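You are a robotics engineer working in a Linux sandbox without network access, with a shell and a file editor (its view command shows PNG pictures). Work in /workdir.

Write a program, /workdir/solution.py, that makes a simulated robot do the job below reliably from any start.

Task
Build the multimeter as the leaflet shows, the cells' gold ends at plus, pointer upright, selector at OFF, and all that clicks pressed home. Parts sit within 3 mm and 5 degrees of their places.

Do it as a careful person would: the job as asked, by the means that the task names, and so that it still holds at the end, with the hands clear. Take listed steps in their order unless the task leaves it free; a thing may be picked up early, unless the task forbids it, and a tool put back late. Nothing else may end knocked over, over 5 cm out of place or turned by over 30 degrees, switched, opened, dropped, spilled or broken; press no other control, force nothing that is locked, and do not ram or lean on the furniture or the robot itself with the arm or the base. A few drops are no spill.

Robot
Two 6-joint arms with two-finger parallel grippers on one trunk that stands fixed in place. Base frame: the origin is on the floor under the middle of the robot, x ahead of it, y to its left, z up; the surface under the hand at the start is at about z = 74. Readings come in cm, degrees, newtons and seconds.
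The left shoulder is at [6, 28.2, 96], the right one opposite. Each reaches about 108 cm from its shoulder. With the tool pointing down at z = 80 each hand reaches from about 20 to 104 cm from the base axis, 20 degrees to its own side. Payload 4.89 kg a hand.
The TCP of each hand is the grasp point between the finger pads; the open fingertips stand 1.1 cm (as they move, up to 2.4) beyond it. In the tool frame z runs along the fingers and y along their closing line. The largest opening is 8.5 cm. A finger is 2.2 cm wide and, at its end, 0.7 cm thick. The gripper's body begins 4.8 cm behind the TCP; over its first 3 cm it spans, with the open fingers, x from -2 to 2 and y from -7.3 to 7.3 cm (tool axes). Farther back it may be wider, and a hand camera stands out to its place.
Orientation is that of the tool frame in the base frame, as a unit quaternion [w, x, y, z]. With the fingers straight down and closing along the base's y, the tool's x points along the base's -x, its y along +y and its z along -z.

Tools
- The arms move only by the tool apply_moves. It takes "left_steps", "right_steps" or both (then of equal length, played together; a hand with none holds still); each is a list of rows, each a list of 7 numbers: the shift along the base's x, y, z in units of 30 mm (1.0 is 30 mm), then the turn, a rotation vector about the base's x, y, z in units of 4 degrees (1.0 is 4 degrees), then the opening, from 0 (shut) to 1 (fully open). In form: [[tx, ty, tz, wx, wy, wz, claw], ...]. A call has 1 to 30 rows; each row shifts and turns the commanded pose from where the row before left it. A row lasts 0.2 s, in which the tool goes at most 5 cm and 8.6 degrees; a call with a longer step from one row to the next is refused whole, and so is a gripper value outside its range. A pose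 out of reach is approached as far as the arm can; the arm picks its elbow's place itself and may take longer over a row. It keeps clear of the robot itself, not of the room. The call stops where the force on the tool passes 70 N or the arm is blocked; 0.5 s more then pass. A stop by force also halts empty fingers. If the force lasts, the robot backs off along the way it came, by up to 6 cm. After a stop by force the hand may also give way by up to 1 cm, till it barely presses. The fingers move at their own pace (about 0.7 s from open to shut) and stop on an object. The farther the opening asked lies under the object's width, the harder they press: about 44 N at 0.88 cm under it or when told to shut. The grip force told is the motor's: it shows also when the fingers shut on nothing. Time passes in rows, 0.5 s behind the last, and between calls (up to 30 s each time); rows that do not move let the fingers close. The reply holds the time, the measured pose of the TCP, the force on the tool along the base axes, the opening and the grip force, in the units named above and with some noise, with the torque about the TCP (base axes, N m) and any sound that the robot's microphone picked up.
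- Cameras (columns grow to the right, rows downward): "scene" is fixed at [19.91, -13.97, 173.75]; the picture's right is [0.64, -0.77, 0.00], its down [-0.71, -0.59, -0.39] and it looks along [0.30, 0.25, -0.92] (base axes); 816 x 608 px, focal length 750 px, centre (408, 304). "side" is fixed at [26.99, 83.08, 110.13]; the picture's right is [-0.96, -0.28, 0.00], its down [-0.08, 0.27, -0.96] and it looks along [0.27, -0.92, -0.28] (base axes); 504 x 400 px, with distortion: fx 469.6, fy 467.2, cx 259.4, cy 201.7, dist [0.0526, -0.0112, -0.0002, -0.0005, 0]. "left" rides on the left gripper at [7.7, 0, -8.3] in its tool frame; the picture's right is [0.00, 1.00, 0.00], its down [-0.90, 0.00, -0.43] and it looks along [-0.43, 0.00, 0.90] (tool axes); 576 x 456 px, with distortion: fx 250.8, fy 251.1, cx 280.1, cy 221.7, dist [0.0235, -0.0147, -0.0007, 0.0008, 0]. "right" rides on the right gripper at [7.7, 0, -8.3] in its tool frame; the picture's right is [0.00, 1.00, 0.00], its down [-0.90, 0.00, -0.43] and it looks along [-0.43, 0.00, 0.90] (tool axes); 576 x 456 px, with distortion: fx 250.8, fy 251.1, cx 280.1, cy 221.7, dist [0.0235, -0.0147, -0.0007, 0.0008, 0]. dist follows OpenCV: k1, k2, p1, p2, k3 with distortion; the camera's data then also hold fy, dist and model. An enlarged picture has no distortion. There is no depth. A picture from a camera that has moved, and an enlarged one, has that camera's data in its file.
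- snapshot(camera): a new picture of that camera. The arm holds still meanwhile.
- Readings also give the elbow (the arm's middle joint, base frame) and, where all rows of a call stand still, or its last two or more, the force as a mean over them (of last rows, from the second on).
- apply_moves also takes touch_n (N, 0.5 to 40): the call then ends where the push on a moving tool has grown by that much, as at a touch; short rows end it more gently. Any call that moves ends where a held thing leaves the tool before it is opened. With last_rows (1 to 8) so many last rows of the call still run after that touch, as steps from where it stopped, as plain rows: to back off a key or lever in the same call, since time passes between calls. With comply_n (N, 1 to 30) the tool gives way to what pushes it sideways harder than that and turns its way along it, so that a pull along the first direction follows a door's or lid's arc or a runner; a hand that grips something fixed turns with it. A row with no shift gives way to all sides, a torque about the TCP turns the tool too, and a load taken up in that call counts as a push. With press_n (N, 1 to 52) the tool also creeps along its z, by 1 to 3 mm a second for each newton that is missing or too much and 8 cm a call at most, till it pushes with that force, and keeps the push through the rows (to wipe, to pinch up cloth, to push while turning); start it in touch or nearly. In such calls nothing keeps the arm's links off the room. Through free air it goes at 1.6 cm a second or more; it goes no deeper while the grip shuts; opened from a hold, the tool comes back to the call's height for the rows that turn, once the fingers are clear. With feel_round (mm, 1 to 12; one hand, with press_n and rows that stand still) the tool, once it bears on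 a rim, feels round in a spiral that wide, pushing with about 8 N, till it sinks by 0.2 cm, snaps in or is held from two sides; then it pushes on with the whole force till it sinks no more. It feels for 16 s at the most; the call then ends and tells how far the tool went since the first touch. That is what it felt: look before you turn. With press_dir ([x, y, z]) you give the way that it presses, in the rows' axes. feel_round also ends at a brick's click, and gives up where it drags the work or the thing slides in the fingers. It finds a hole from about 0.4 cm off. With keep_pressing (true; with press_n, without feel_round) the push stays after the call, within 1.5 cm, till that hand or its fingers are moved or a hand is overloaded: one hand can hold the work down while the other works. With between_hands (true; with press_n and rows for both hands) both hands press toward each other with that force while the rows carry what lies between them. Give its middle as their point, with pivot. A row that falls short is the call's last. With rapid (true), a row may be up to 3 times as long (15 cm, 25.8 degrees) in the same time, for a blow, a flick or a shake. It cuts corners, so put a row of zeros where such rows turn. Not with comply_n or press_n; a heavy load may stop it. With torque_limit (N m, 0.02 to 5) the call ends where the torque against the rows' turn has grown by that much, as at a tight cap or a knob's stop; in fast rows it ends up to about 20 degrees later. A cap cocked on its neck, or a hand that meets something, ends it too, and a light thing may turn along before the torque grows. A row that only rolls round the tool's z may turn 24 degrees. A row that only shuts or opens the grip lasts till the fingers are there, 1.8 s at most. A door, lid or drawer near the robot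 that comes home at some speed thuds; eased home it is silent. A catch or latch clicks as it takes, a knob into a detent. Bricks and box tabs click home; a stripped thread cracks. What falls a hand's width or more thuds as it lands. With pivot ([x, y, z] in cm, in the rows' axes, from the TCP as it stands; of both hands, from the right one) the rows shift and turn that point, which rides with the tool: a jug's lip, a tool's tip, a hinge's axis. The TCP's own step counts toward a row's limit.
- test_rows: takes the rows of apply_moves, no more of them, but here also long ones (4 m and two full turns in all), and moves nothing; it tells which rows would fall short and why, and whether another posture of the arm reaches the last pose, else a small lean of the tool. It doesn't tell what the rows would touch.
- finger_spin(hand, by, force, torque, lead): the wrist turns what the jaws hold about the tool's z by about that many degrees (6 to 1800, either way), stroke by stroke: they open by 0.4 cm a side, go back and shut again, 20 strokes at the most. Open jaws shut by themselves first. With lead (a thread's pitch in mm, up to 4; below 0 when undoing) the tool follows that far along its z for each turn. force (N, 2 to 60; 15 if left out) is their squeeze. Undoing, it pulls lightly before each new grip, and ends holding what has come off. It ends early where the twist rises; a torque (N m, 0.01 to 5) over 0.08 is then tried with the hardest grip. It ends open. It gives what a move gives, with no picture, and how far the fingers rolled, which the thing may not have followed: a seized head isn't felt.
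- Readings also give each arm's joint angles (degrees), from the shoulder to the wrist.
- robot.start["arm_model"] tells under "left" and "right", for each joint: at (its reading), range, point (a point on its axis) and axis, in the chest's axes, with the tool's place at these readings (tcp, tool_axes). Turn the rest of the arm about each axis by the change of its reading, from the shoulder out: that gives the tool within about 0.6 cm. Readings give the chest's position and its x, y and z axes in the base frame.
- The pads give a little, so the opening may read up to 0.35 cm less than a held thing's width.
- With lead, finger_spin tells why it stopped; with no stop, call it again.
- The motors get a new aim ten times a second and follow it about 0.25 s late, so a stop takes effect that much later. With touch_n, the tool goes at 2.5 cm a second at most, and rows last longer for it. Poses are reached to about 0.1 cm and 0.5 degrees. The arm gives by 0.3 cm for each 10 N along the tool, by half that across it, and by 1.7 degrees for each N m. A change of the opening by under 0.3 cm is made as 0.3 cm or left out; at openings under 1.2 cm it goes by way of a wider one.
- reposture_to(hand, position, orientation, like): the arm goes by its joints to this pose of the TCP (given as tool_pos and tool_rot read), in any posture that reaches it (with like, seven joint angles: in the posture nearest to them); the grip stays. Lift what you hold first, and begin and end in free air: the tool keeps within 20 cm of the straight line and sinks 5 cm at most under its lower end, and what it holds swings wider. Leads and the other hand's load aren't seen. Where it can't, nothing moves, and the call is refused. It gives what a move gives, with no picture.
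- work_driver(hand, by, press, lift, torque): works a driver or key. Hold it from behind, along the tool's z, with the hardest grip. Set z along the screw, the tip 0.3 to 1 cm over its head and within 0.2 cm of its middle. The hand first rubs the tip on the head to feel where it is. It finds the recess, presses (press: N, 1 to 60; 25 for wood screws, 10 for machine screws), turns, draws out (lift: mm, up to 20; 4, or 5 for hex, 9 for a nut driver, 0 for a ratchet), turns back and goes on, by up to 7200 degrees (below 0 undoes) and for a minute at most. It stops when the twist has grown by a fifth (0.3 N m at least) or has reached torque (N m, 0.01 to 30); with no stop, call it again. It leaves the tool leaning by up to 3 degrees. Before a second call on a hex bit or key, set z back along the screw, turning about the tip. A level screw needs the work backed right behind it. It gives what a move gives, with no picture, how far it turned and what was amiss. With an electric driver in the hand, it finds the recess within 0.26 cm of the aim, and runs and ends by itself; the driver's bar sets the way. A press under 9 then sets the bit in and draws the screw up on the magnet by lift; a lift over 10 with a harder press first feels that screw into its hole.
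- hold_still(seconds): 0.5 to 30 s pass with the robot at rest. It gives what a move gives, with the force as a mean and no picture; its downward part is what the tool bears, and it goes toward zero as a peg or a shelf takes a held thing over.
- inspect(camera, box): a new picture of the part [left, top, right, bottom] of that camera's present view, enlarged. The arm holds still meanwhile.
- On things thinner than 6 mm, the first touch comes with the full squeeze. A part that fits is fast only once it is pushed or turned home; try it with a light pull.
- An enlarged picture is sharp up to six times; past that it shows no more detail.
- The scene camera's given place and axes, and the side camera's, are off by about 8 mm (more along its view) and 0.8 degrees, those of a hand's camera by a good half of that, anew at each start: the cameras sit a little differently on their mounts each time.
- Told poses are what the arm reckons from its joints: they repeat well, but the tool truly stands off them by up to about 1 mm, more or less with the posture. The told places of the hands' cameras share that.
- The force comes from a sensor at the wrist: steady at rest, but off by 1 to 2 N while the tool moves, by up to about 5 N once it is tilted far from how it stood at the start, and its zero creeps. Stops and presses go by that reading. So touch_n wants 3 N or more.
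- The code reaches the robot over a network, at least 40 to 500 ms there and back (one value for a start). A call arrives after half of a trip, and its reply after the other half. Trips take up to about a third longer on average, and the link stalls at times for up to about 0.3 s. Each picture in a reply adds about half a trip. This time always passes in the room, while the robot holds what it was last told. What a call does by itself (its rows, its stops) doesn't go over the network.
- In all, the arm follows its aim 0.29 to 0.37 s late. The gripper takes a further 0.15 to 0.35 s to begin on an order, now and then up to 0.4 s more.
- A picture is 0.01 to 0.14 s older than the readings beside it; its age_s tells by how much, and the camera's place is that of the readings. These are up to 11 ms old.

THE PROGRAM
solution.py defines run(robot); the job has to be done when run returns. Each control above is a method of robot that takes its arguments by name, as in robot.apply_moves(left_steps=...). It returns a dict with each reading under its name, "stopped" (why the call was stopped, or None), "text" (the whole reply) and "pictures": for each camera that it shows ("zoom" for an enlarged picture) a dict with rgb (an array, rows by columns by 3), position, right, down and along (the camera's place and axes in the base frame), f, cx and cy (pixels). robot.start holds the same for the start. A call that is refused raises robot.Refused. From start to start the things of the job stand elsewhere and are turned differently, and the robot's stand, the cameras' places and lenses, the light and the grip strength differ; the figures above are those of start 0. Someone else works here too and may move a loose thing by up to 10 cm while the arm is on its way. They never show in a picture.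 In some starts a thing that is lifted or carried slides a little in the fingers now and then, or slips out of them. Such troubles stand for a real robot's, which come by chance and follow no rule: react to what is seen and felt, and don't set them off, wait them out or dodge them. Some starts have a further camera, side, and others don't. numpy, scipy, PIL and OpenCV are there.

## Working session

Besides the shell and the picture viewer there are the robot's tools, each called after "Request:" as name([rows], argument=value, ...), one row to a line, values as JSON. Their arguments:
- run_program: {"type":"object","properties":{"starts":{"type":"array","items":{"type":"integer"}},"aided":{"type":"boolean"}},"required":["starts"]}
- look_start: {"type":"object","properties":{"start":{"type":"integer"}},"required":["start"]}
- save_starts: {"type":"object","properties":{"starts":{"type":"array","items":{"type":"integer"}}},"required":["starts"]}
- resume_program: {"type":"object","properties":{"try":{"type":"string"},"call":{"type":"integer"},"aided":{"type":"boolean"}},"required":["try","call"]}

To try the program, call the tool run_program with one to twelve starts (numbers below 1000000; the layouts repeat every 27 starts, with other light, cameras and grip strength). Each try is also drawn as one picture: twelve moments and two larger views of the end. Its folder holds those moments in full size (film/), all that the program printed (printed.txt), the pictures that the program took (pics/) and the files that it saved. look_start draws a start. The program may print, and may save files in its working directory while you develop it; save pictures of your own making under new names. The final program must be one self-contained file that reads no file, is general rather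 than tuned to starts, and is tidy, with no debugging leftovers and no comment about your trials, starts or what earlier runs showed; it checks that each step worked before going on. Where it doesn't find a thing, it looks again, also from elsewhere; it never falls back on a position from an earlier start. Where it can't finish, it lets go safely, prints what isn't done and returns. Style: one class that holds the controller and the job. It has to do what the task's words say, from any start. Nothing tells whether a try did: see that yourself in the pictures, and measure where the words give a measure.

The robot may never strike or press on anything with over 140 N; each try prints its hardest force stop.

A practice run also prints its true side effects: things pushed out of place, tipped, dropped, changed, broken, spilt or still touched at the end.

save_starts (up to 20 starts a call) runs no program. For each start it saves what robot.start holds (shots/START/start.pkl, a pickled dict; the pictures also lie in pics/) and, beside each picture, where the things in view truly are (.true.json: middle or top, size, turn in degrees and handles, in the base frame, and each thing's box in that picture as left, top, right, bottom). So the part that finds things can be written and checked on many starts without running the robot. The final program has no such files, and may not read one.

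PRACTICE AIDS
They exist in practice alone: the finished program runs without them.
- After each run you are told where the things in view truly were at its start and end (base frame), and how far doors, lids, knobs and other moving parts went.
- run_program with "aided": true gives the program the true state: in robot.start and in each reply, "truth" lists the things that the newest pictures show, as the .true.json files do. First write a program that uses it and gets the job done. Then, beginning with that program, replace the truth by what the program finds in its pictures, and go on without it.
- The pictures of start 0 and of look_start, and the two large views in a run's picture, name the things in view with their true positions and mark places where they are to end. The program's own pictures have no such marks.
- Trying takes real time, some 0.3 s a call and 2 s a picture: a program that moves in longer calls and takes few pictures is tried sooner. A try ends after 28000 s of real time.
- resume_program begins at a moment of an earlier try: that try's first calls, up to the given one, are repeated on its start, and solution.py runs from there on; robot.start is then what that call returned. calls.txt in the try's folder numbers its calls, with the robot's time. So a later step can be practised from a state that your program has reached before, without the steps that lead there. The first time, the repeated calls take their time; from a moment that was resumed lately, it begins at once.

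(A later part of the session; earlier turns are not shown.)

```bash
cd /workdir; cat t35.py; echo ------; cat t36.py; echo ------; cat st.py; echo -----; cat lib.py; echo ----; cat dev.py; echo ---; cat ed.py; cat f.sh; cat sm.sh
```

```text
from st import *
m=load('024_start5',388); d=pickle.load(open(glob.glob('runs/024_start5/0396*close.pkl')[0],'rb')); m.parts=dict(d['parts']); kind='fuse'
print(carry(inverse(m.bench),m.middle(kind)), carry(inverse(m.brink),m.middle(kind)), (inverse(m.bench)@m.parts[kind])[:3,2])
base=m.parts[kind]
for dy in (0,-.05,-.1,-.15,-.25):
    m.parts[kind]=shifted(base,dy*m.bench[:3,1]); t0=time.time(); p=m.plan(kind)
    print(dy,p and (p.final,round(p.cost,2),p.side,round(p.take.cost,2),round(p.put.cost,2),round(p.take.gap,2),p.take.arm.angles.round(),p.put.part[:3,3].round(1),carry(p.hold,tip_reach(p.width)*Z).round(2)),'%.0fs'%(time.time()-t0))
    if p:
        a=posture_for(m.hands['right'].chain,p.take.arm.tool); b=posture_for(m.hands['right'].chain,p.take.arm.tool@frame(axes=turn(Z,180)))
        print('   right',[x and (x.angles.round(),round(clearance(x,p.width,SPARE,obstacles(m.solids(kind))),2)) for x in (a,b)])
print(m.hands['right'].chain.limits)
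------
from st import *
m=load('024_start5',388); rng=np.random.default_rng(0)
def setarm(side,tool,w):
    h=m.hands[side]; a=posture_for(h.chain,tool)
    if a is None: return None
    q=np.zeros(7); q[h.chain.real]=a.angles; m.readings=dict(m.readings)
    m.readings.update({side+'_joint angles':q,side+'_tool_pos':tool[:3,3],side+'_tool_rot':np.roll(Rotation.from_matrix(tool[:3,:3]).as_quat(),1),side+'_width':w}); h.opening=w/FULL_WIDTH; return a
res={}
for n in range(int(sys.argv[1])):
    side=SIDES[n%2]; sg=-1 if side=='left' else 1
    setarm(other(side),m.parking_places(other(side))[0],8.5)
    p=carry(m.bench,(-sg*rng.uniform(12,30),rng.uniform(-20,8),3)); az=rng.uniform(0,360)
    tool=frame(p,turn(turn(Z,az)@X,rng.uniform(0,60))@turn(Z,rng.uniform(0,360))@DOWN)
    a=posture_for(m.hands[side].chain,tool)
    if not a or not posture_for(m.hands[side].chain,shifted(tool,6*Z),a.angles) or clearance(a,1.4,.2,m.worker(side,obstacles(m.solids())).solids)<.04: continue
    if not setarm(side,shifted(tool,rng.choice([3,7,10])*Z),1.8): continue
    direct=any(m.route(side,g) for g in m.parking_places(side))
    half=direct or any(m.route(side,frame(carry(m.bench,(10*sg,-8,z)),DOWN)) for z in (14,))
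    key=int(abs(p[1])//4*4); res.setdefault(key,[]).append((direct,half))
print({k:(len(v),*np.sum(v,0).tolist()) for k,v in sorted(res.items())})
------
from lib import *
def load(run,n=None):
    s=int(run.split('start')[1]); fs=sorted(glob.glob('runs/%s/state_*.pkl'%run)); f=[x for x in fs if n is None or int(x[-8:-4])<=n][-1]
    start=pickle.load(open('shots/%d/start.pkl'%(s if s<40 else s%27),'rb'))
    m=MeterBuilder(Record(start=start,Refused=KeyError)); vars(m).update(pickle.load(open(f,'rb')))
    m.brink=brink_of(run)
    m.models['case']=merged([(SHAPES['case'],np.eye(4))]+[(SHAPES[k],m.seated[k] if isinstance(m.seated,dict) else SEATS[k].pose) for k in m.seated]); return m
def unpack(d):
    V=[]
    for v in d['views']:
        v=Record(**v); v.rgb=cv2.imdecode(v.jpg,1)[...,::-1]; v.image=cv2.GaussianBlur(v.rgb.astype('f4'),(0,0),.8); V.append(v)
    return V
def brink_of(run):
    f='v/brink_%s.pkl'%run
    try: return pickle.load(open(f,'rb'))
    except Exception: pass
    d=pickle.load(open(sorted(glob.glob('runs/%s/*survey.pkl'%run))[0],'rb')); b=d.get('brink')
    if b is None: b=find_border(unpack(d),d['bench'],(-26,-20),lambda logs: logs[...,1]-logs[...,0])
    pickle.dump(b,open(f,'wb')); return b
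NAMES={'meter case':'case','block battery':'battery','switch rotor':'rotor','scale plate':'scale','round cell':'cell','battery cover':'cover','range board':'board','meter fuse':'fuse','buzzer':'buzzer','zero trimmer':'trimmer','range panel':'panel','range selector':'selector','zero wheel':'wheel','red jack':'red_jack','black jack':'black_jack'}
def scene(f):
    d=pickle.load(open(f,'rb')); m=MeterBuilder.__new__(MeterBuilder); m.bench,m.leaflet,m.brink,m.parts,m.seated=d['bench'],d['leaflet'],brink_of(f.split('/')[1]),d['parts'],d['seated']
    m.models=dict(SHAPES); m.models['case']=merged([(SHAPES['case'],np.eye(4))]+[(SHAPES[k],p) for k,p in m.seated.items()]); return d,m,unpack(d)
def versus(kind,pose,T):
    T=T['things'] if isinstance(T,dict) else T; c=carry(pose,SHAPES[kind].middle); tt=[t for t in T if NAMES.get(t['name'])==kind or NAMES.get(t['name'])=='cell' and 'cell' in kind]
    if not tt: return None
    t=min(tt,key=lambda t:np.linalg.norm(c-t['centre'])); tilt=angle_between(pose[:3,2],Z); want=90 if 'cell' in kind or kind=='fuse' else t['tilt']
    dt=min(abs(tilt-want),abs(180-tilt-want)) if kind in REVERSIBLE else abs(tilt-want)
    return np.linalg.norm(c-t['centre']),dt
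-----
import glob,pickle,json,time,sys
for f in sorted(glob.glob('/workdir/src/[a-f]_*.py')): exec(compile(open(f).read(),f,'exec'))
np.set_printoptions(precision=3,suppress=True,linewidth=170)
from sv import rundir,truth
def mkview(f,mount=np.eye(4)):
    v=pickle.load(open(f,'rb')); told=frame(v['position'],Rotation.from_matrix(np.array([v['right'],v['down'],v['along']]).T).as_matrix())
    tool=frame(*v['tool']); w=v.get('width') or 8.53
    return Record(pose=told@mount,focal=v['f'],centre=np.array([v['cx'],v['cy']]),image=cv2.GaussianBlur(v['rgb'].astype('f4'),(0,0),.8),rgb=v['rgb'],hand=placed(stack(gripper_solids(w)),tool),tool=tool,width=w)
def draw(v,items,gain=1.,im=None,screens=None):
    if im is None: im=np.clip(v.image[...,::-1]*gain,0,255).astype('u1').copy()
    for m,T in items:
        s=outline(m,T,v,screens)
        if len(s.points)<3: continue
        o,d,px=edge_offsets(v,s,.04)
        for k,p in enumerate(pixels(v,s.points)): cv2.circle(im,(int(p[0]*8),int(p[1]*8)),6,(0,0,255) if abs(o[k])>.025+.6*px or d[k]<.1 else (0,255,0),-1,cv2.LINE_AA,3)
    return im
def grid(ims,cols,out='/workdir/v/a.png',size=(576,454)):
    ims=[cv2.resize(i,size,interpolation=cv2.INTER_AREA) for i in ims]; ims+=[ims[0]*0]*(-len(ims)%cols); cv2.imwrite(out,np.vstack([np.hstack(ims[i:i+cols]) for i in range(0,len(ims),cols)]))
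----

# ================================================================ development only
import pickle, time, traceback, re
np.set_printoptions(precision=2, suppress=True, linewidth=200)
NAMES={'meter case':'case','block battery':'battery','switch rotor':'rotor','scale plate':'scale','round cell':'cell','battery cover':'cover','range board':'board','meter fuse':'fuse','buzzer':'buzzer','zero trimmer':'trimmer','range panel':'panel','range selector':'selector','zero wheel':'wheel','red jack':'red_jack','black jack':'black_jack'}
class Spy:
    def __init__(s, r): s.r=r; s.start=r.start; s.Refused=r.Refused; s.n=0; s.truth={}; s.log=open('log.txt','w'); s.last=None
    def note(s,*a): print('#%d'%s.n,*a,file=s.log,flush=True)
    def __getattr__(s, name):
        def call(**k):
            z=getattr(s.r,name)(**k); s.n+=1; s.last=z
            if z.get('truth'): s.truth=z['truth']
            if name=='test_rows':
                if 'short' in z['text']: s.note('    test',re.sub(r'row [\d, ]+ \(','(',z['text'])[:150])
            elif name!='inspect':
                o={a:b for a,b in k.items() if 'steps' not in a and a!='press_dir'}; hs=[h for h in SIDES if h+'_steps' in k] or SIDES
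                extra=[re.sub('; the commanded pose.*','',l).replace('the force on the tool changed by as much as was asked','TOUCH') for l in z['text'].split('\n') if l and not re.match(r'(t:|left_|right_|chest|left joints|right joints)',l) and 'joints allow' not in l]
                if o or extra or z['stopped'] or name!='apply_moves' or not np.any(np.array(k[hs[0]+'_steps'])[:,:6]):
                    s.note('   ',o or '',*['%s %s F%s w%s/%s'%(h[0],z[h+'_tool_pos'],z[h+'_contact_force'],z[h+'_width'],z[h+'_finger_force']) for h in hs],extra or '')
            return z
        return call
def overlay(v,items):
    im=np.clip(v.image[...,::-1],0,255); im=(255*(im/255)**.75).astype('u1').copy()
    for k,(m,T) in enumerate(items):
        S=joined([v.hand]+[placed(chosen(a.solids,~a.solids.flat),b) for j,(a,b) in enumerate(items) if j!=k])
        s=outline(m,T,v,S)
        if len(s.points)<3: continue
        o,d,px=edge_offsets(v,s,.04)
        for i,p in enumerate(pixels(v,s.points)): cv2.circle(im,(int(p[0]*8),int(p[1]*8)),6,(0,0,255) if abs(o[i])>.025+.6*px or d[i]<.1 else (0,255,0),-1,cv2.LINE_AA,3)
    return im
def rel(a,b):
    C=DEV.parts.get('case',np.eye(4))[:3,:3]; return '%s %s'%((b-a)[:3,3]@C, (rotation_vector(b[:3,:3]@a[:3,:3].T)@C).round(1))
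def packed(views): return [{k:x for k,x in vars(v).items() if k not in('image','marks')} for v in views]
def keep(tag,views,items,**more):
    tag='%04d_%s_%s'%(DEV.robot.n,DEV.now,tag)
    if items is not None: cv2.imwrite(tag+'.jpg',np.hstack([cv2.resize(overlay(v,items),(576,454)) for v in views]),[1,80])
    pickle.dump(dict(views=packed(views),parts=dict(DEV.parts),seated=dict(DEV.seated),bench=DEV.bench,leaflet=DEV.leaflet,brink=DEV.brink,kind=DEV.now,truth=DEV.robot.truth,tools={h:DEV.tool(h) for h in SIDES},widths={h:DEV.width(h) for h in SIDES},**more),open(tag+'.pkl','wb'))
_adjust,_together=adjust,fit_together
def adjust(bodies,rigs,windows,screens=None):
    before=[b.pose for b in bodies]; _adjust(bodies,rigs,windows,screens)
    if traceback.extract_stack()[-2].name=='pick':
        DEV.robot.note('  fit pick',*['[%s m%.2f n%d]'%(rel(p,b.pose),b.match,b.count) for p,b in zip(before,bodies)])
        if len(rigs)==1: keep('pick',rigs[0].views,[(b.model,b.pose) for b in bodies],before=before)
def fit_together(base,thing,views):
    out=_together(base,thing,views)
    DEV.robot.note('  fit sight',*['[%s m%.2f n%d]'%(rel(p.pose,b.pose),b.match,b.count) for p,b in zip((base,thing),out)],'off seat',rel(nearest_equivalent(DEV.now,out[0].pose@SEATS[DEV.now].pose,out[1].pose),out[1].pose))
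    keep('sight',views,[(b.model,b.pose) for b in out],before=[(b.pose,b.stiffness) for b in(base,thing)],after=[b.pose for b in out]); return out
class Dev(MeterBuilder):
    now=''
    def dump(s):
        pickle.dump(dict(parts=s.parts,seated=s.seated,bench=s.bench,leaflet=s.leaflet,brink=s.brink,hands=s.hands,n=s.robot.n,clicked=s.clicked,presses=s.presses),open('state_%04d.pkl'%s.robot.n,'wb'))
    def picture(s,side,corners):
        v=super().picture(side,corners); v.jpg=cv2.imencode('.jpg',s.robot.last['pictures']['zoom']['rgb'][...,::-1],[1,96,cv2.IMWRITE_JPEG_SAMPLING_FACTOR,cv2.IMWRITE_JPEG_SAMPLING_FACTOR_444])[1]; return v
    def get_ready(s):
        if RESUME: return
        super().get_ready(); s.robot.note('ready; bench',s.bench[:3,3],'missing',[k for k in SEATS if k not in s.parts]); s.against_truth()
    def identify(s,views,groups):
        super().identify(views,groups)
        if len(groups)>4: keep('survey',views,None)
    def take_stock(s,*a):
        old=dict(s.parts); V=super().take_stock(*a)
        s.robot.note('  STOCK',[k for k in ['case',*SEATS] if k not in s.seated and k not in s.parts],'moved',{k:(p-old[k])[:3,3] for k,p in s.parts.items() if k in old and np.linalg.norm((p-old[k])[:3,3])>.6}); return V
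    def against_truth(s,only=None):
        for t in s.robot.truth.get('things',[]) if isinstance(s.robot.truth,dict) else s.robot.truth:
            k=NAMES.get(t['name']); ks=[n for n in s.parts if n==k or k=='cell' and 'cell' in n]
            if not ks or 'case' not in s.parts: continue
            k=min(ks,key=lambda n:np.linalg.norm(s.middle(n)-t['centre'])); e=carry(s.parts[k],SHAPES[k].middle)-t['centre']
            if k==only and np.abs(e).max()<3 or only is None and np.abs(e).max()>.25: s.robot.note('  truth',k,'err',e,'tilt %.0f vs %.0f'%(angle_between(s.parts[k][:3,2],Z),t['tilt']),'in case',carry(inverse(s.parts['case']),t['centre']))
    def fit(s,kind):
        if kind in s.seated: return
        if LAST in s.seated: raise KeyboardInterrupt
        s.now=kind; s.dump(); s.robot.note('=====',kind,'t',s.readings['t'],'cpu %.0f'%time.process_time())
        try: super().fit(kind)
        except (RuntimeError,s.robot.Refused) as e:
            s.robot.note('  TROUBLE',kind,e,[f.name for f in traceback.extract_tb(e.__traceback__)][2:5]); raise
    def take_over(s,kind):
        if kind not in s.seated: super().take_over(kind)
    def clear_hands(s):
        try: super().clear_hands()
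        except (RuntimeError,s.robot.Refused) as e:
            s.robot.note('  TROUBLE clearing',e,[f.name for f in traceback.extract_tb(e.__traceback__)][2:5]); raise
    def rise(s,side,height):
        if traceback.extract_stack()[-2].name=='pick': s.robot.note('  gripped, tip in part',carry(s.hands[side].load.hold,tip_reach(s.hands[side].load.width)*Z))
        super().rise(side,height)
    def push(s,side,force,**o):
        h=lambda:s.misfit(s.now,s.held_pose(side)).height if s.hands[side].load else s.tool(side)[2,3]-tip_reach(SEATS[s.now].straddle)-carry(s.parts['case'],SEATS[s.now].top)[2]
        a=h(); super().push(side,force,**o); s.robot.note('  push',s.now,'held' if s.hands[side].load else 'tips',force,'%.2f -> %.2f'%(a,h()),'CLICK' if s.clicked else '')
    def check(s,side,kind):
        v=super().check(side,kind); s.against_truth(kind); return v
    def look_closely(s,kind,slack):
        old=s.parts[kind]; f=super().look_closely(kind,slack); v=kind in s.parts and f.merit>LIKELY
        s.robot.note('  close',kind,'moved',middle_of(f)-carry(old,f.model.middle),'tilt %.0f'%angle_between(f.pose[:3,2],Z),'merit %.2f match %.2f'%(f.merit,f.match),'' if f.flat else 'LEANS','' if v else 'NOT THERE' if kind in s.parts else 'NOT THERE, RIVAL')
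        keep('close',f.views,[(f.model,f.pose)],old=old,slack=slack)
        if v: s.against_truth(kind)
        return f
    def plan(s,kind):
        p=super().plan(kind)
        if not p: s.robot.note('  plan NONE -> drag'); return p
        lean=lambda a:angle_between(a.arm.tool[:3,2],-Z)
        s.robot.note('  plan %s%.1f %s lean %.0f/%.0f gap %.2f/%.2f w%.2f'%('S' if p.final else 'R',p.cost,p.side,lean(p.take),lean(p.put),p.take.gap,p.put.gap,p.width),'tip',carry(p.hold,tip_reach(p.width)*Z)); return p
def run(robot):
    global DEV
    if RESUME:
        DEV=Dev.__new__(Dev); DEV.robot=Spy(robot); DEV.readings=robot.start; vars(DEV).update(pickle.loads(RESUME)); DEV.robot.n=DEV.n; DEV.models=dict(SHAPES)
        DEV.models['case']=merged([(SHAPES['case'],np.eye(4))]+[(SHAPES[k],p) for k,p in DEV.seated.items()])
    else: DEV=Dev(Spy(robot))
    try: DEV.build(); DEV.robot.note('END seated',len(DEV.seated),'t',DEV.readings['t'])
    except KeyboardInterrupt: pass
    except Exception: DEV.robot.note(traceback.format_exc()); print(traceback.format_exc()[-600:])
---
def sub(f,a,b,n=1):
    f=f if '.' in f else __import__('glob').glob('/workdir/src/%s_*.py'%f)[0]
    s=open(f).read(); assert s.count(a)==n,(f,a[:60],s.count(a)); open(f,'w').write(s.replace(a,b))
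def method(name,new,f='/workdir/src/f_job.py',indent='    '):
    import re
    f=f if '.' in f else __import__('glob').glob('/workdir/src/%s_*.py'%f)[0]
    s=open(f).read(); m=re.search(r'^%sdef %s\(.*?(?=\n+(?:%s\S|\S)|\n*\Z)'%(indent,name,indent),s,re.S|re.M); assert m,name
    open(f,'w').write(s[:m.start()]+new.strip('\n')+s[m.end():])
def func(f,name,new): method(name,new,f,'')
f () 
{ 
    awk -v a=$2 -v b=$3 '{n=substr($1,2)+0} n>=a&&n<=b' runs/${R:-024}_start$1/log.txt | grep -v "^#[0-9]* *[lr] \[" | grep "${4:-close\|plan\|TROU\|STOCK\|truth\|push}" | cut -c1-${5:-150}
}
g () 
{ 
    awk -v a=$2 -v b=$3 '{n=substr($1,2)+0} n>=a&&n<=b' runs/${R:-024}_start$1/log.txt | grep -v "fit pick" | sed 's/stopped in row/row/; s/{.touch_n.: 5}/T/' | cut -c1-${4:-190}
}
#!/bin/bash
for d in runs/$1_*; do echo "== $d $(grep -c . $d/calls.txt) $(head -c 150 $d/printed.txt)"; grep -h "TROUBLE\|STOCK\|NOT THERE\|END\|pop\|thud\|Error\|leant" $d/log.txt | sed 's/; the commanded pose is now the measured one//; s/stopped in row [0-9]* //' | cut -c1-${2:-170} | uniq -f1 | head -${3:-14}; done
```

```bash
cd /workdir; cat src/a_geo.py; sed -n 1,135p src/b_kit.py
```

```text
"""Builds the multimeter kit with two arms. Lengths are in cm, angles in degrees."""
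import functools
import itertools
import re
from types import SimpleNamespace as Record

import cv2
import numpy as np
from scipy.spatial.transform import Rotation

X, Y, Z = np.eye(3)


# ---------------------------------------------------------------- rigid motions

def turn(axis, angle):
    return Rotation.from_rotvec(np.radians(angle) * np.asarray(axis, float)).as_matrix()


def frame(place=(0, 0, 0), axes=np.eye(3)):
    pose = np.eye(4)
    pose[:3, :3], pose[:3, 3] = axes, place
    return pose


def inverse(pose):
    return frame(-pose[:3, :3].T @ pose[:3, 3], pose[:3, :3].T)


def carry(pose, points):
    return np.asarray(points, float) @ pose[:3, :3].T + pose[:3, 3]


def shifted(pose, shift):
    return frame(pose[:3, 3] + shift, pose[:3, :3])


def turned(pose, spin, about):
    return frame(about + spin @ (pose[:3, 3] - about), Rotation.from_matrix(spin @ pose[:3, :3]).as_matrix())


def unit(vectors):
    return vectors / (np.linalg.norm(vectors, axis=-1, keepdims=True) + 1e-12)


def rotation_vector(axes):
    return np.degrees(Rotation.from_matrix(axes).as_rotvec())


def turn_between(one, other):
    return np.linalg.norm(rotation_vector(one[:3, :3] @ other[:3, :3].T))


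def angle_between(a, b):
    return np.degrees(np.arccos(np.clip(np.sum(unit(a) * unit(b), -1), -1, 1)))


def swing(a, b):
    """The shortest turn that takes direction a to direction b."""
    axis = np.cross(a, b)
    if np.linalg.norm(axis) < 1e-6:
        axis = np.cross(a, X if abs(a[0]) < 0.7 else Y)
    return turn(unit(axis), angle_between(a, b))


# ---------------------------------------------------------------- shapes

def box(tone, x, y, z, bevel=0.0, flat=False):
    """A block over three ranges; a number stands for a range about zero. Flat ones are print."""
    ranges = np.array([(-r / 2, r / 2) if np.isscalar(r) else sorted(r) for r in (x, y, z)], float)
    return Record(tone=tone, round=False, centre=ranges.mean(1), half=np.ptp(ranges, axis=1) / 2,
                  axes=np.eye(3), bevel=bevel * np.ones(3), flat=flat)


def rod(tone, diameter, span, at=(0, 0), bevel=0.0, flat=False, along=Z):
    """A cylinder that spans a range along z (placed at x, y) or along x (placed at y, z)."""
    axes = np.eye(3) if along[2] else np.array([Y, Z, X]).T
    half = np.array([diameter / 2, diameter / 2, abs(span[1] - span[0]) / 2])
    return Record(tone=tone, round=True, centre=axes @ [*at, np.mean(span)], half=half,
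                  axes=axes, bevel=bevel * np.ones(3), flat=flat)


def walls(tone, length, width, thick, z, at=(0, 0), bevel=0.0):
    x, y = at
    return [wall for s in (-1, 1) for wall in (
        box(tone, (x - length / 2, x + length / 2), (y + s * width / 2, y + s * (width / 2 - thick)), z, bevel),
        box(tone, (x + s * length / 2, x + s * (length / 2 - thick)), (y - width / 2, y + width / 2), z, bevel))]


def stack(solids):
    return Record(**{key: np.array([getattr(s, key) for s in solids]) for key in vars(solids[0])})


def placed(solids, pose):
    return Record(**{**vars(solids), 'centre': carry(pose, solids.centre), 'axes': pose[:3, :3] @ solids.axes})


def joined(groups):
    return Record(**{key: np.concatenate([getattr(g, key) for g in groups]) for key in vars(groups[0])})


def chosen(group, which):
    return Record(**{key: value[which] for key, value in vars(group).items()})


def gaps(solids, points):
    """Signed distances, solids by points."""
    axes = solids.axes.transpose(0, 2, 1)
    local = np.abs(axes.astype('f4') @ points.T.astype('f4') - (axes @ solids.centre[..., None]).astype('f4'))
    curved = solids.round
    local[curved, 0] = np.hypot(local[curved, 0], local[curved, 1])
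    local[curved, 1] = -9
    over = local - solids.half[..., None].astype('f4')
    return np.sqrt(np.sum(np.maximum(over, 0) ** 2, 1)) + np.minimum(over.max(1), 0)


def nearby(solids, point, reach):
    return chosen(solids, ~solids.flat & (gaps(solids, point[None])[:, 0] < reach))


def depths(solids, eye, rays):
    """How many ray lengths from the eye each solid begins (solids by rays), inf for a miss."""
    axes, half = solids.axes.transpose(0, 2, 1), solids.half[..., None].astype('f4')
    start = (axes @ (eye - solids.centre)[..., None]).astype('f4')
    way = axes.astype('f4') @ rays.T.astype('f4')
    way[np.abs(way) < 1e-7] = 1e-7
    middle, reach = -start / way, half / np.abs(way)
    curved = solids.round
    if curved.any():
        s, w = start[curved, :2], way[curved, :2]
        square = np.sum(w * w, 1)
        room = (half[curved, 0] ** 2 - (s[:, 0] * w[:, 1] - s[:, 1] * w[:, 0]) ** 2 / square) / square
        middle[curved, :2] = (-np.sum(s * w, 1) / square)[:, None]
        reach[curved, :2] = np.where(room > 0, np.sqrt(np.abs(room)), -1)[:, None]
    near, far = (middle - reach).max(1), (middle + reach).min(1)
    return np.where((near < far) & (near > 0), near, np.inf)


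def spaced(half, step):
    count = max(1, int(round(2 * half / step)))
    return ((np.arange(count) + 0.5) / count * 2 - 1) * half


def edges_of(solid, step):
    """Edge samples: point on the core under the bevel, tangent, the two faces' normals, bevel, and
    whether it is a cylinder's flank, whose outline depends on the eye."""
    rows, half = [], solid.half
    if solid.round:
        bevel = solid.bevel[0]
        for a in np.radians(spaced(180, min(20, np.degrees(step / half[0])))):
            out = np.array([np.cos(a), np.sin(a), 0])
            rows += [(out * (half[0] - bevel) + s * Z * (half[2] - bevel), np.cross(Z, out), out, s * Z, bevel, 0)
                     for s in (-1, 1)]
        if not solid.flat:
            rows += [(z * Z, s * Z, X, -X, half[0], 1) for z in spaced(half[2] - bevel, step) for s in (-1, 1)]
    else:
        for (t, a, b), sa, sb in itertools.product(((X, Y, Z), (Y, Z, X), (Z, X, Y)), (-1, 1), (-1, 1)):
            bevel, length = solid.bevel @ t, half @ t - max(solid.bevel @ a, solid.bevel @ b)
            corner = (sa * a + sb * b) * (half - bevel)
            if length > 0.04:
                rows += [(corner + u * t, t, sa * a, sb * b, bevel, 0) for u in spaced(length, step)]
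    core, tangent, one, two, radius, flank = (np.array(column) for column in zip(*rows))
    axes = solid.axes.T
    return Record(core=core @ axes + solid.centre, tangent=tangent @ axes, one=one @ axes, two=two @ axes,
                  radius=radius, flank=flank > 0, tone=np.full(len(rows), solid.tone))


def skin_of(solid, step):
    """Points all over a solid's surface."""
    lines = [np.linspace(-h, h, int(np.ceil(2 * h / step)) + 1) for h in solid.half]
    points = np.stack(np.meshgrid(*lines), -1).reshape(-1, 3)
    points = points[(np.abs(points) > solid.half - 1e-6).any(1)]
    if solid.round:
        points[:, :2] = unit(points[:, :2]) * np.abs(points[:, :2]).max(1, keepdims=True)
    return points @ solid.axes.T + solid.centre


def shape(solids, step=0.12):
    """A thing's model: its solids, the edges that show on it and points on its surface."""
    group, shown = stack(solids), []
    for number, solid in enumerate(solids):
        edge = edges_of(solid, step)
        if solid.flat:
            thin = solid.axes[:, np.argmin(solid.half)]
            outward = thin * np.sign(thin @ solid.centre)
            edge = chosen(edge, np.maximum(edge.one @ outward, edge.two @ outward) > 0.9)
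            edge.one = edge.two = np.tile(outward, (len(edge.core), 1))
        elif len(solids) > 1:
            others = chosen(group, (np.arange(len(solids)) != number) & ~group.flat)
            sharp = edge.core + edge.radius[:, None] * (edge.one + edge.two)
            alike = (others.tone == solid.tone)[:, None]
            above, beside, under = (gaps(others, sharp + 0.02 * way) < 0 for way in
                                    (edge.one + edge.two, edge.one - edge.two, edge.two - edge.one))
            edge = chosen(edge, edge.flank | ~(above | (beside | under) & alike).any(0))
        shown.append(edge)
    return completed(group, joined(shown), np.concatenate([skin_of(s, 2 * step) for s in solids if not s.flat]))


def completed(solids, edges, skin):
    middle, bulk = (skin.min(0) + skin.max(0)) / 2, np.argmax(solids.half.prod(1) * ~solids.flat)
    return Record(solids=solids, edges=edges, skin=skin, middle=middle, bulk=chosen(solids, bulk),
                  radius=float(np.linalg.norm(skin - middle, axis=1).max()))


def merged(pieces):
    """One model made of several, each at its pose."""
    edges = [Record(**{**vars(model.edges), 'core': carry(pose, model.edges.core),
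                       **{key: getattr(model.edges, key) @ pose[:3, :3].T for key in ('tangent', 'one', 'two')}})
             for model, pose in pieces]
    return completed(joined([placed(model.solids, pose) for model, pose in pieces]), joined(edges),
                     np.concatenate([carry(pose, model.skin) for model, pose in pieces]))


# ---------------------------------------------------------------- the kit and the bench

MAT, TABLE, WOOD, RED, BLUE, GOLD, ORANGE, GREEN, WHITE, STEEL, GREY, SLATE, DARK, BLACK = range(14)
PAIR = (-1, 1)


def around(middle, width):
    return middle - width / 2, middle + width / 2


def disc(tone, diameter, z, at=(0, 0)):
    return rod(tone, diameter, around(z, 0.01), at, flat=True)


def cradle(tone, x, y, gap, width, bed, top):
    """A U-shaped holder for something that lies along x."""
    return [box(tone, around(x, 0.42), around(y, gap), (0.1, bed), 0.03)] + [
        box(tone, around(x, 0.6), (y + s * gap / 2, y + s * width / 2), (0.1, top), 0.04) for s in PAIR]


def case_solids():
    solids = [box(DARK, 12.3, 17.0, (0.01, 0.4))] + walls(DARK, 12.4, 17.1, 0.2, (0.01, 1.0))
    solids += walls(DARK, 5.4, 2.3, 0.24, (0.1, 1.0), (0, -4.52)) + walls(DARK, 4.16, 2.56, 0.24, (0.1, 0.9), (0, 4.6))
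    solids += [box(STEEL, around(x, 0.2), around(-6.85, 0.9), (0.1, 1.9)) for x in (-5.39, 0, 5.39)]
    for s in PAIR:
        solids += [box(DARK, 12.1, around(2.755 * s, 0.22), (0.1, 0.9))]
        for at, shoulder, top in (((4.7 * s, 0), 1.18, 1.9), ((4.4 * s, 6.6), 2.18, 2.9)):
            solids += [rod(DARK, 0.8, (0.1, shoulder), at, 0.02), rod(DARK, 0.41, (0.1, top), at, 0.14)]
        for x in (0.8, 4.6):
            solids += cradle(DARK, s * x, -6.85, 1.52, 2.12, 0.64, 1.57)
    return solids


def board_solids():
    solids = [box(GREEN, 10.4, 4.2, (0, 0.31), 0.02), rod(STEEL, 0.6, (0.1, 3.3), (-0.3, 0), 0.15),
              rod(WHITE, 1.93, (0.1, 0.71), (-3.1, -1.0)), disc(GREEN, 1.48, 0.71, (-3.1, -1.0))]
    solids += walls(WHITE, 1.93, 1.93, 0.22, (0.1, 0.71), (2.7, 0))
    solids += [disc(GOLD, 0.26, 0.31, (1.55 * np.sin(a) - 0.3, 1.55 * np.cos(a))) for a in np.radians(range(0, 360, 20))]
    return solids + [part for x in (-4.65, -2.25) for part in cradle(STEEL, x, 1.2, 0.7, 1.32, 0.7, 1.05)]


def bench_solids():
    """The mat with its wooden holders, and the tray, peg board and spools beside it."""
    solids = [box(MAT, 66, (-19.5, 13.5), (-0.9, 0), 0.15), box(WOOD, around(-25.5, 6.5), (-7.4, 5.3), (-0.1, 0.33)),
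              box(WOOD, (-28.1, -12.95), around(-14, 3.14), (-0.1, 0.35)),
              box(WOOD, (10.3, 27.55), around(-15.5, 2.74), (-0.1, 0.35)),
              box(WOOD, (35.7, 56), (-9.7, -1.9), (-0.9, -0.45))]
    solids += walls(WOOD, 20.3, 22, 0.45, (-0.9, 2.65), (45.85, 9.1))
    for s in PAIR:
        solids += [box(WOOD, around(2.5 * s - 25.5, 0.8), (-7.2, 5.2), (-0.8, 1.28), 0.08),
                   rod(WOOD, 1.8, (0.1, 1.2), (23.5 + 2.5 * s, -15.5)), rod(WOOD, 1.6, (-0.8, 3.3), (42.9 + 3.9 * s, -6.3)),
                   rod(ORANGE, 5.1, (-0.9, -0.65), (41.9 + 3.9 * s, -16.1)), rod(STEEL, 4.3, (-0.8, 3.6), (41.9 + 3.9 * s, -16.1)),
                   rod(ORANGE, 5.1, (3.5, 3.8), (41.9 + 3.9 * s, -16.1))]
        solids += cradle(WOOD, 15.05 + 1.2 * s, -15.5, 0.72, 1.26, 0.8, 1.15)
        for x in (-25, -16):
            solids += cradle(WOOD, x + 1.6 * s, -14, 1.52, 2.08, 0.89, 1.64)
    return solids


def jack_solids(tone):
    return [rod(tone, 1.4, (0.7, 1.9), bevel=0.08), rod(GOLD, 0.77, (0, 1.0), bevel=0.12), disc(BLACK, 0.42, 1.9)]


def room_solids(bench, leaflet, brink):
    """All that stands fixed: the bench, its table, the walls, a cloth, the leaning leaflet, the robot's
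    trunk, and the floor that shows beyond the table's brink."""
    ground = stack([box(MAT, 66, (-19.5, 13.5), (-6, -0.01)), box(TABLE, 160, (-24, 50), (-6, -0.9)),
                    box(WHITE, (61.5, 70), 160, (-6, 120)), box(WHITE, 200, (42, 50), (-6, 120)),
                    rod(BLUE, 21, (-1, 3.5), (-35, 27))])
    return joined([placed(SHAPES['bench'].solids, bench), placed(ground, bench),
                   placed(stack([box(WHITE, 80, (0, 12), (0, 31))]), leaflet @ frame(axes=turn(X, -30))),
                   placed(stack([box(GREY, 160, (-30, 0.3), around(bench[2, 3] - brink[2, 3] - 0.87, 0.02), flat=True)]), brink),
                   stack([box(DARK, (-20, 16), 120, (70, 80)), rod(DARK, 7, (80, 170), (-9, 0))])])


CELL = shape([rod(BLUE, 1.45, (-2.5, 1.0), bevel=0.03), rod(GOLD, 1.45, (1.0, 2.38), bevel=0.03),
              rod(STEEL, 0.56, (2.0, 2.5), bevel=0.03)])
SHAPES = dict(
    case=shape(case_solids(), 0.25),
    first_cell=CELL, second_cell=CELL,
    movement=shape([box(GREY, 3.6, 1.98, (0, 1.6), 0.08), rod(GOLD, 0.4, (1.0, 2.68), (0, -0.4), 0.1)]
                   + [box(ORANGE, 1.78, around(0.99 * s, 0.01), (0.42, 1.2), flat=True) for s in PAIR]),
    battery=shape([box(RED, 4.8, 1.7, (0, 2.6), 0.1)], 0.15),
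    board=shape(board_solids(), 0.15),
    trimmer=shape([box(BLUE, 1.4, 1.4, (0, 1.3), 0.06), rod(STEEL, 0.6, (1.0, 2.98), bevel=0.14)], 0.1),
    buzzer=shape([rod(BLACK, 1.4, (0, 1.4), bevel=0.08), disc(STEEL, 0.25, 1.4)], 0.1),
    fuse=shape([rod(WHITE, 0.56, (-1.5, 1.5))] + [rod(STEEL, 0.6, (s, 1.58 * s), bevel=0.03) for s in PAIR], 0.1),
    rotor=shape([rod(WHITE, 2.46, (0, 1.2))] + [disc(BLACK, 0.65, z) for z in (-0.001, 1.2)]),
    scale=shape([box(WHITE, 10.4, 4.4, (0, 0.25), 0.02), disc(BLACK, 0.64, 0.25, (0, -1.4))]
                + [disc(BLACK, 0.5, 0.25, (4.4 * s, 1.0)) for s in PAIR], 0.15),
    pointer=shape([rod(RED, 1.3, (0, 0.9), bevel=0.03), box(RED, 0.15, (0, 3.3), (0.16, 0.29)), disc(RED, 0.46, -0.001)], 0.1),
    panel=shape([box(BLACK, 11.7, 5.2, (0, 3.2), 0.03), disc(RED, 1.92, 3.2, (4.6, 1.3)), disc(BLACK, 1.92, 3.2, (4.6, -1.3))]
                + [disc(BLACK, 0.72, 3.2, (x, 0)) for x in (-0.3, 2.7)], 0.2),
    window=shape(walls(GREY, 11.7, 5.2, 0.24, (0, 4.38), bevel=0.02) + [box(GREY, 11.3, 4.8, (4.1, 4.3))], 0.25),
    cover=shape([box(DARK, 11.7, 5.2, (0, 3.2), 0.03), box(DARK, 4.7, 1.2, (1.0, 4.3), 0.08)], 0.2),
    red_jack=shape(jack_solids(RED), 0.1),
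    black_jack=shape(jack_solids(BLACK), 0.1),
    wheel=shape([rod(GOLD, 1.7, (0, 1.4), bevel=0.1), disc(GOLD, 0.68, -0.001)], 0.1),
    selector=shape([rod(SLATE, 3.4, (0, 1.1), bevel=0.08), box(SLATE, 0.9, 3.15, (0.5, 2.12), 0.08),
                    box(WHITE, 0.21, (0.3, 1.5), around(2.12, 0.01), flat=True)]),
    bench=shape(bench_solids(), 0.5))


# ---------------------------------------------------------------- the gripper

FULL_WIDTH = 8.53
DOWN = turn(Y, 180)
CAMERA = np.array([7.7, 0, -8.3])


def tip_reach(width):
    """How far the fingertips stand beyond the TCP at this opening."""
    return np.sqrt(5.749 ** 2 - (width / 2 - 0.57) ** 2) - 3.35


def pad_solids(width):
    tip = tip_reach(width)
    return [box(tone, 2.2, (s * (width / 2 + a), s * (width / 2 + b)), (tip - 3.75, tip), (0, 0.5, 0))
            for s in PAIR for tone, a, b in ((BLACK, 0, 0.155), (GREY, 0.155, 0.655))]


def gripper_solids(width):
    tip, inner = tip_reach(width), width / 2
    solids = pad_solids(width)
    for s in PAIR:
        solids += [box(BLACK, 1.6, (s * (inner + 0.6), s * (inner + 1.3)), (tip - 4.5, tip - 0.6)),
                   box(BLACK, 2.8, (s * (inner + 0.4), s * (inner + 2.6)), (tip - 6.0, tip - 3.4))]
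    return solids + [box(BLACK, 4, 2 * (4.9 + 0.28 * width), (-8.5, -4.6)), rod(BLACK, 8.4, (-24, -6.5)),
                     box(BLACK, (-5.6, 0), 4, (-12.5, -8.3))]


def camera_solid():
    return box(BLACK, (5.6, 10.6), 4.4, (-13, -7.4))
```

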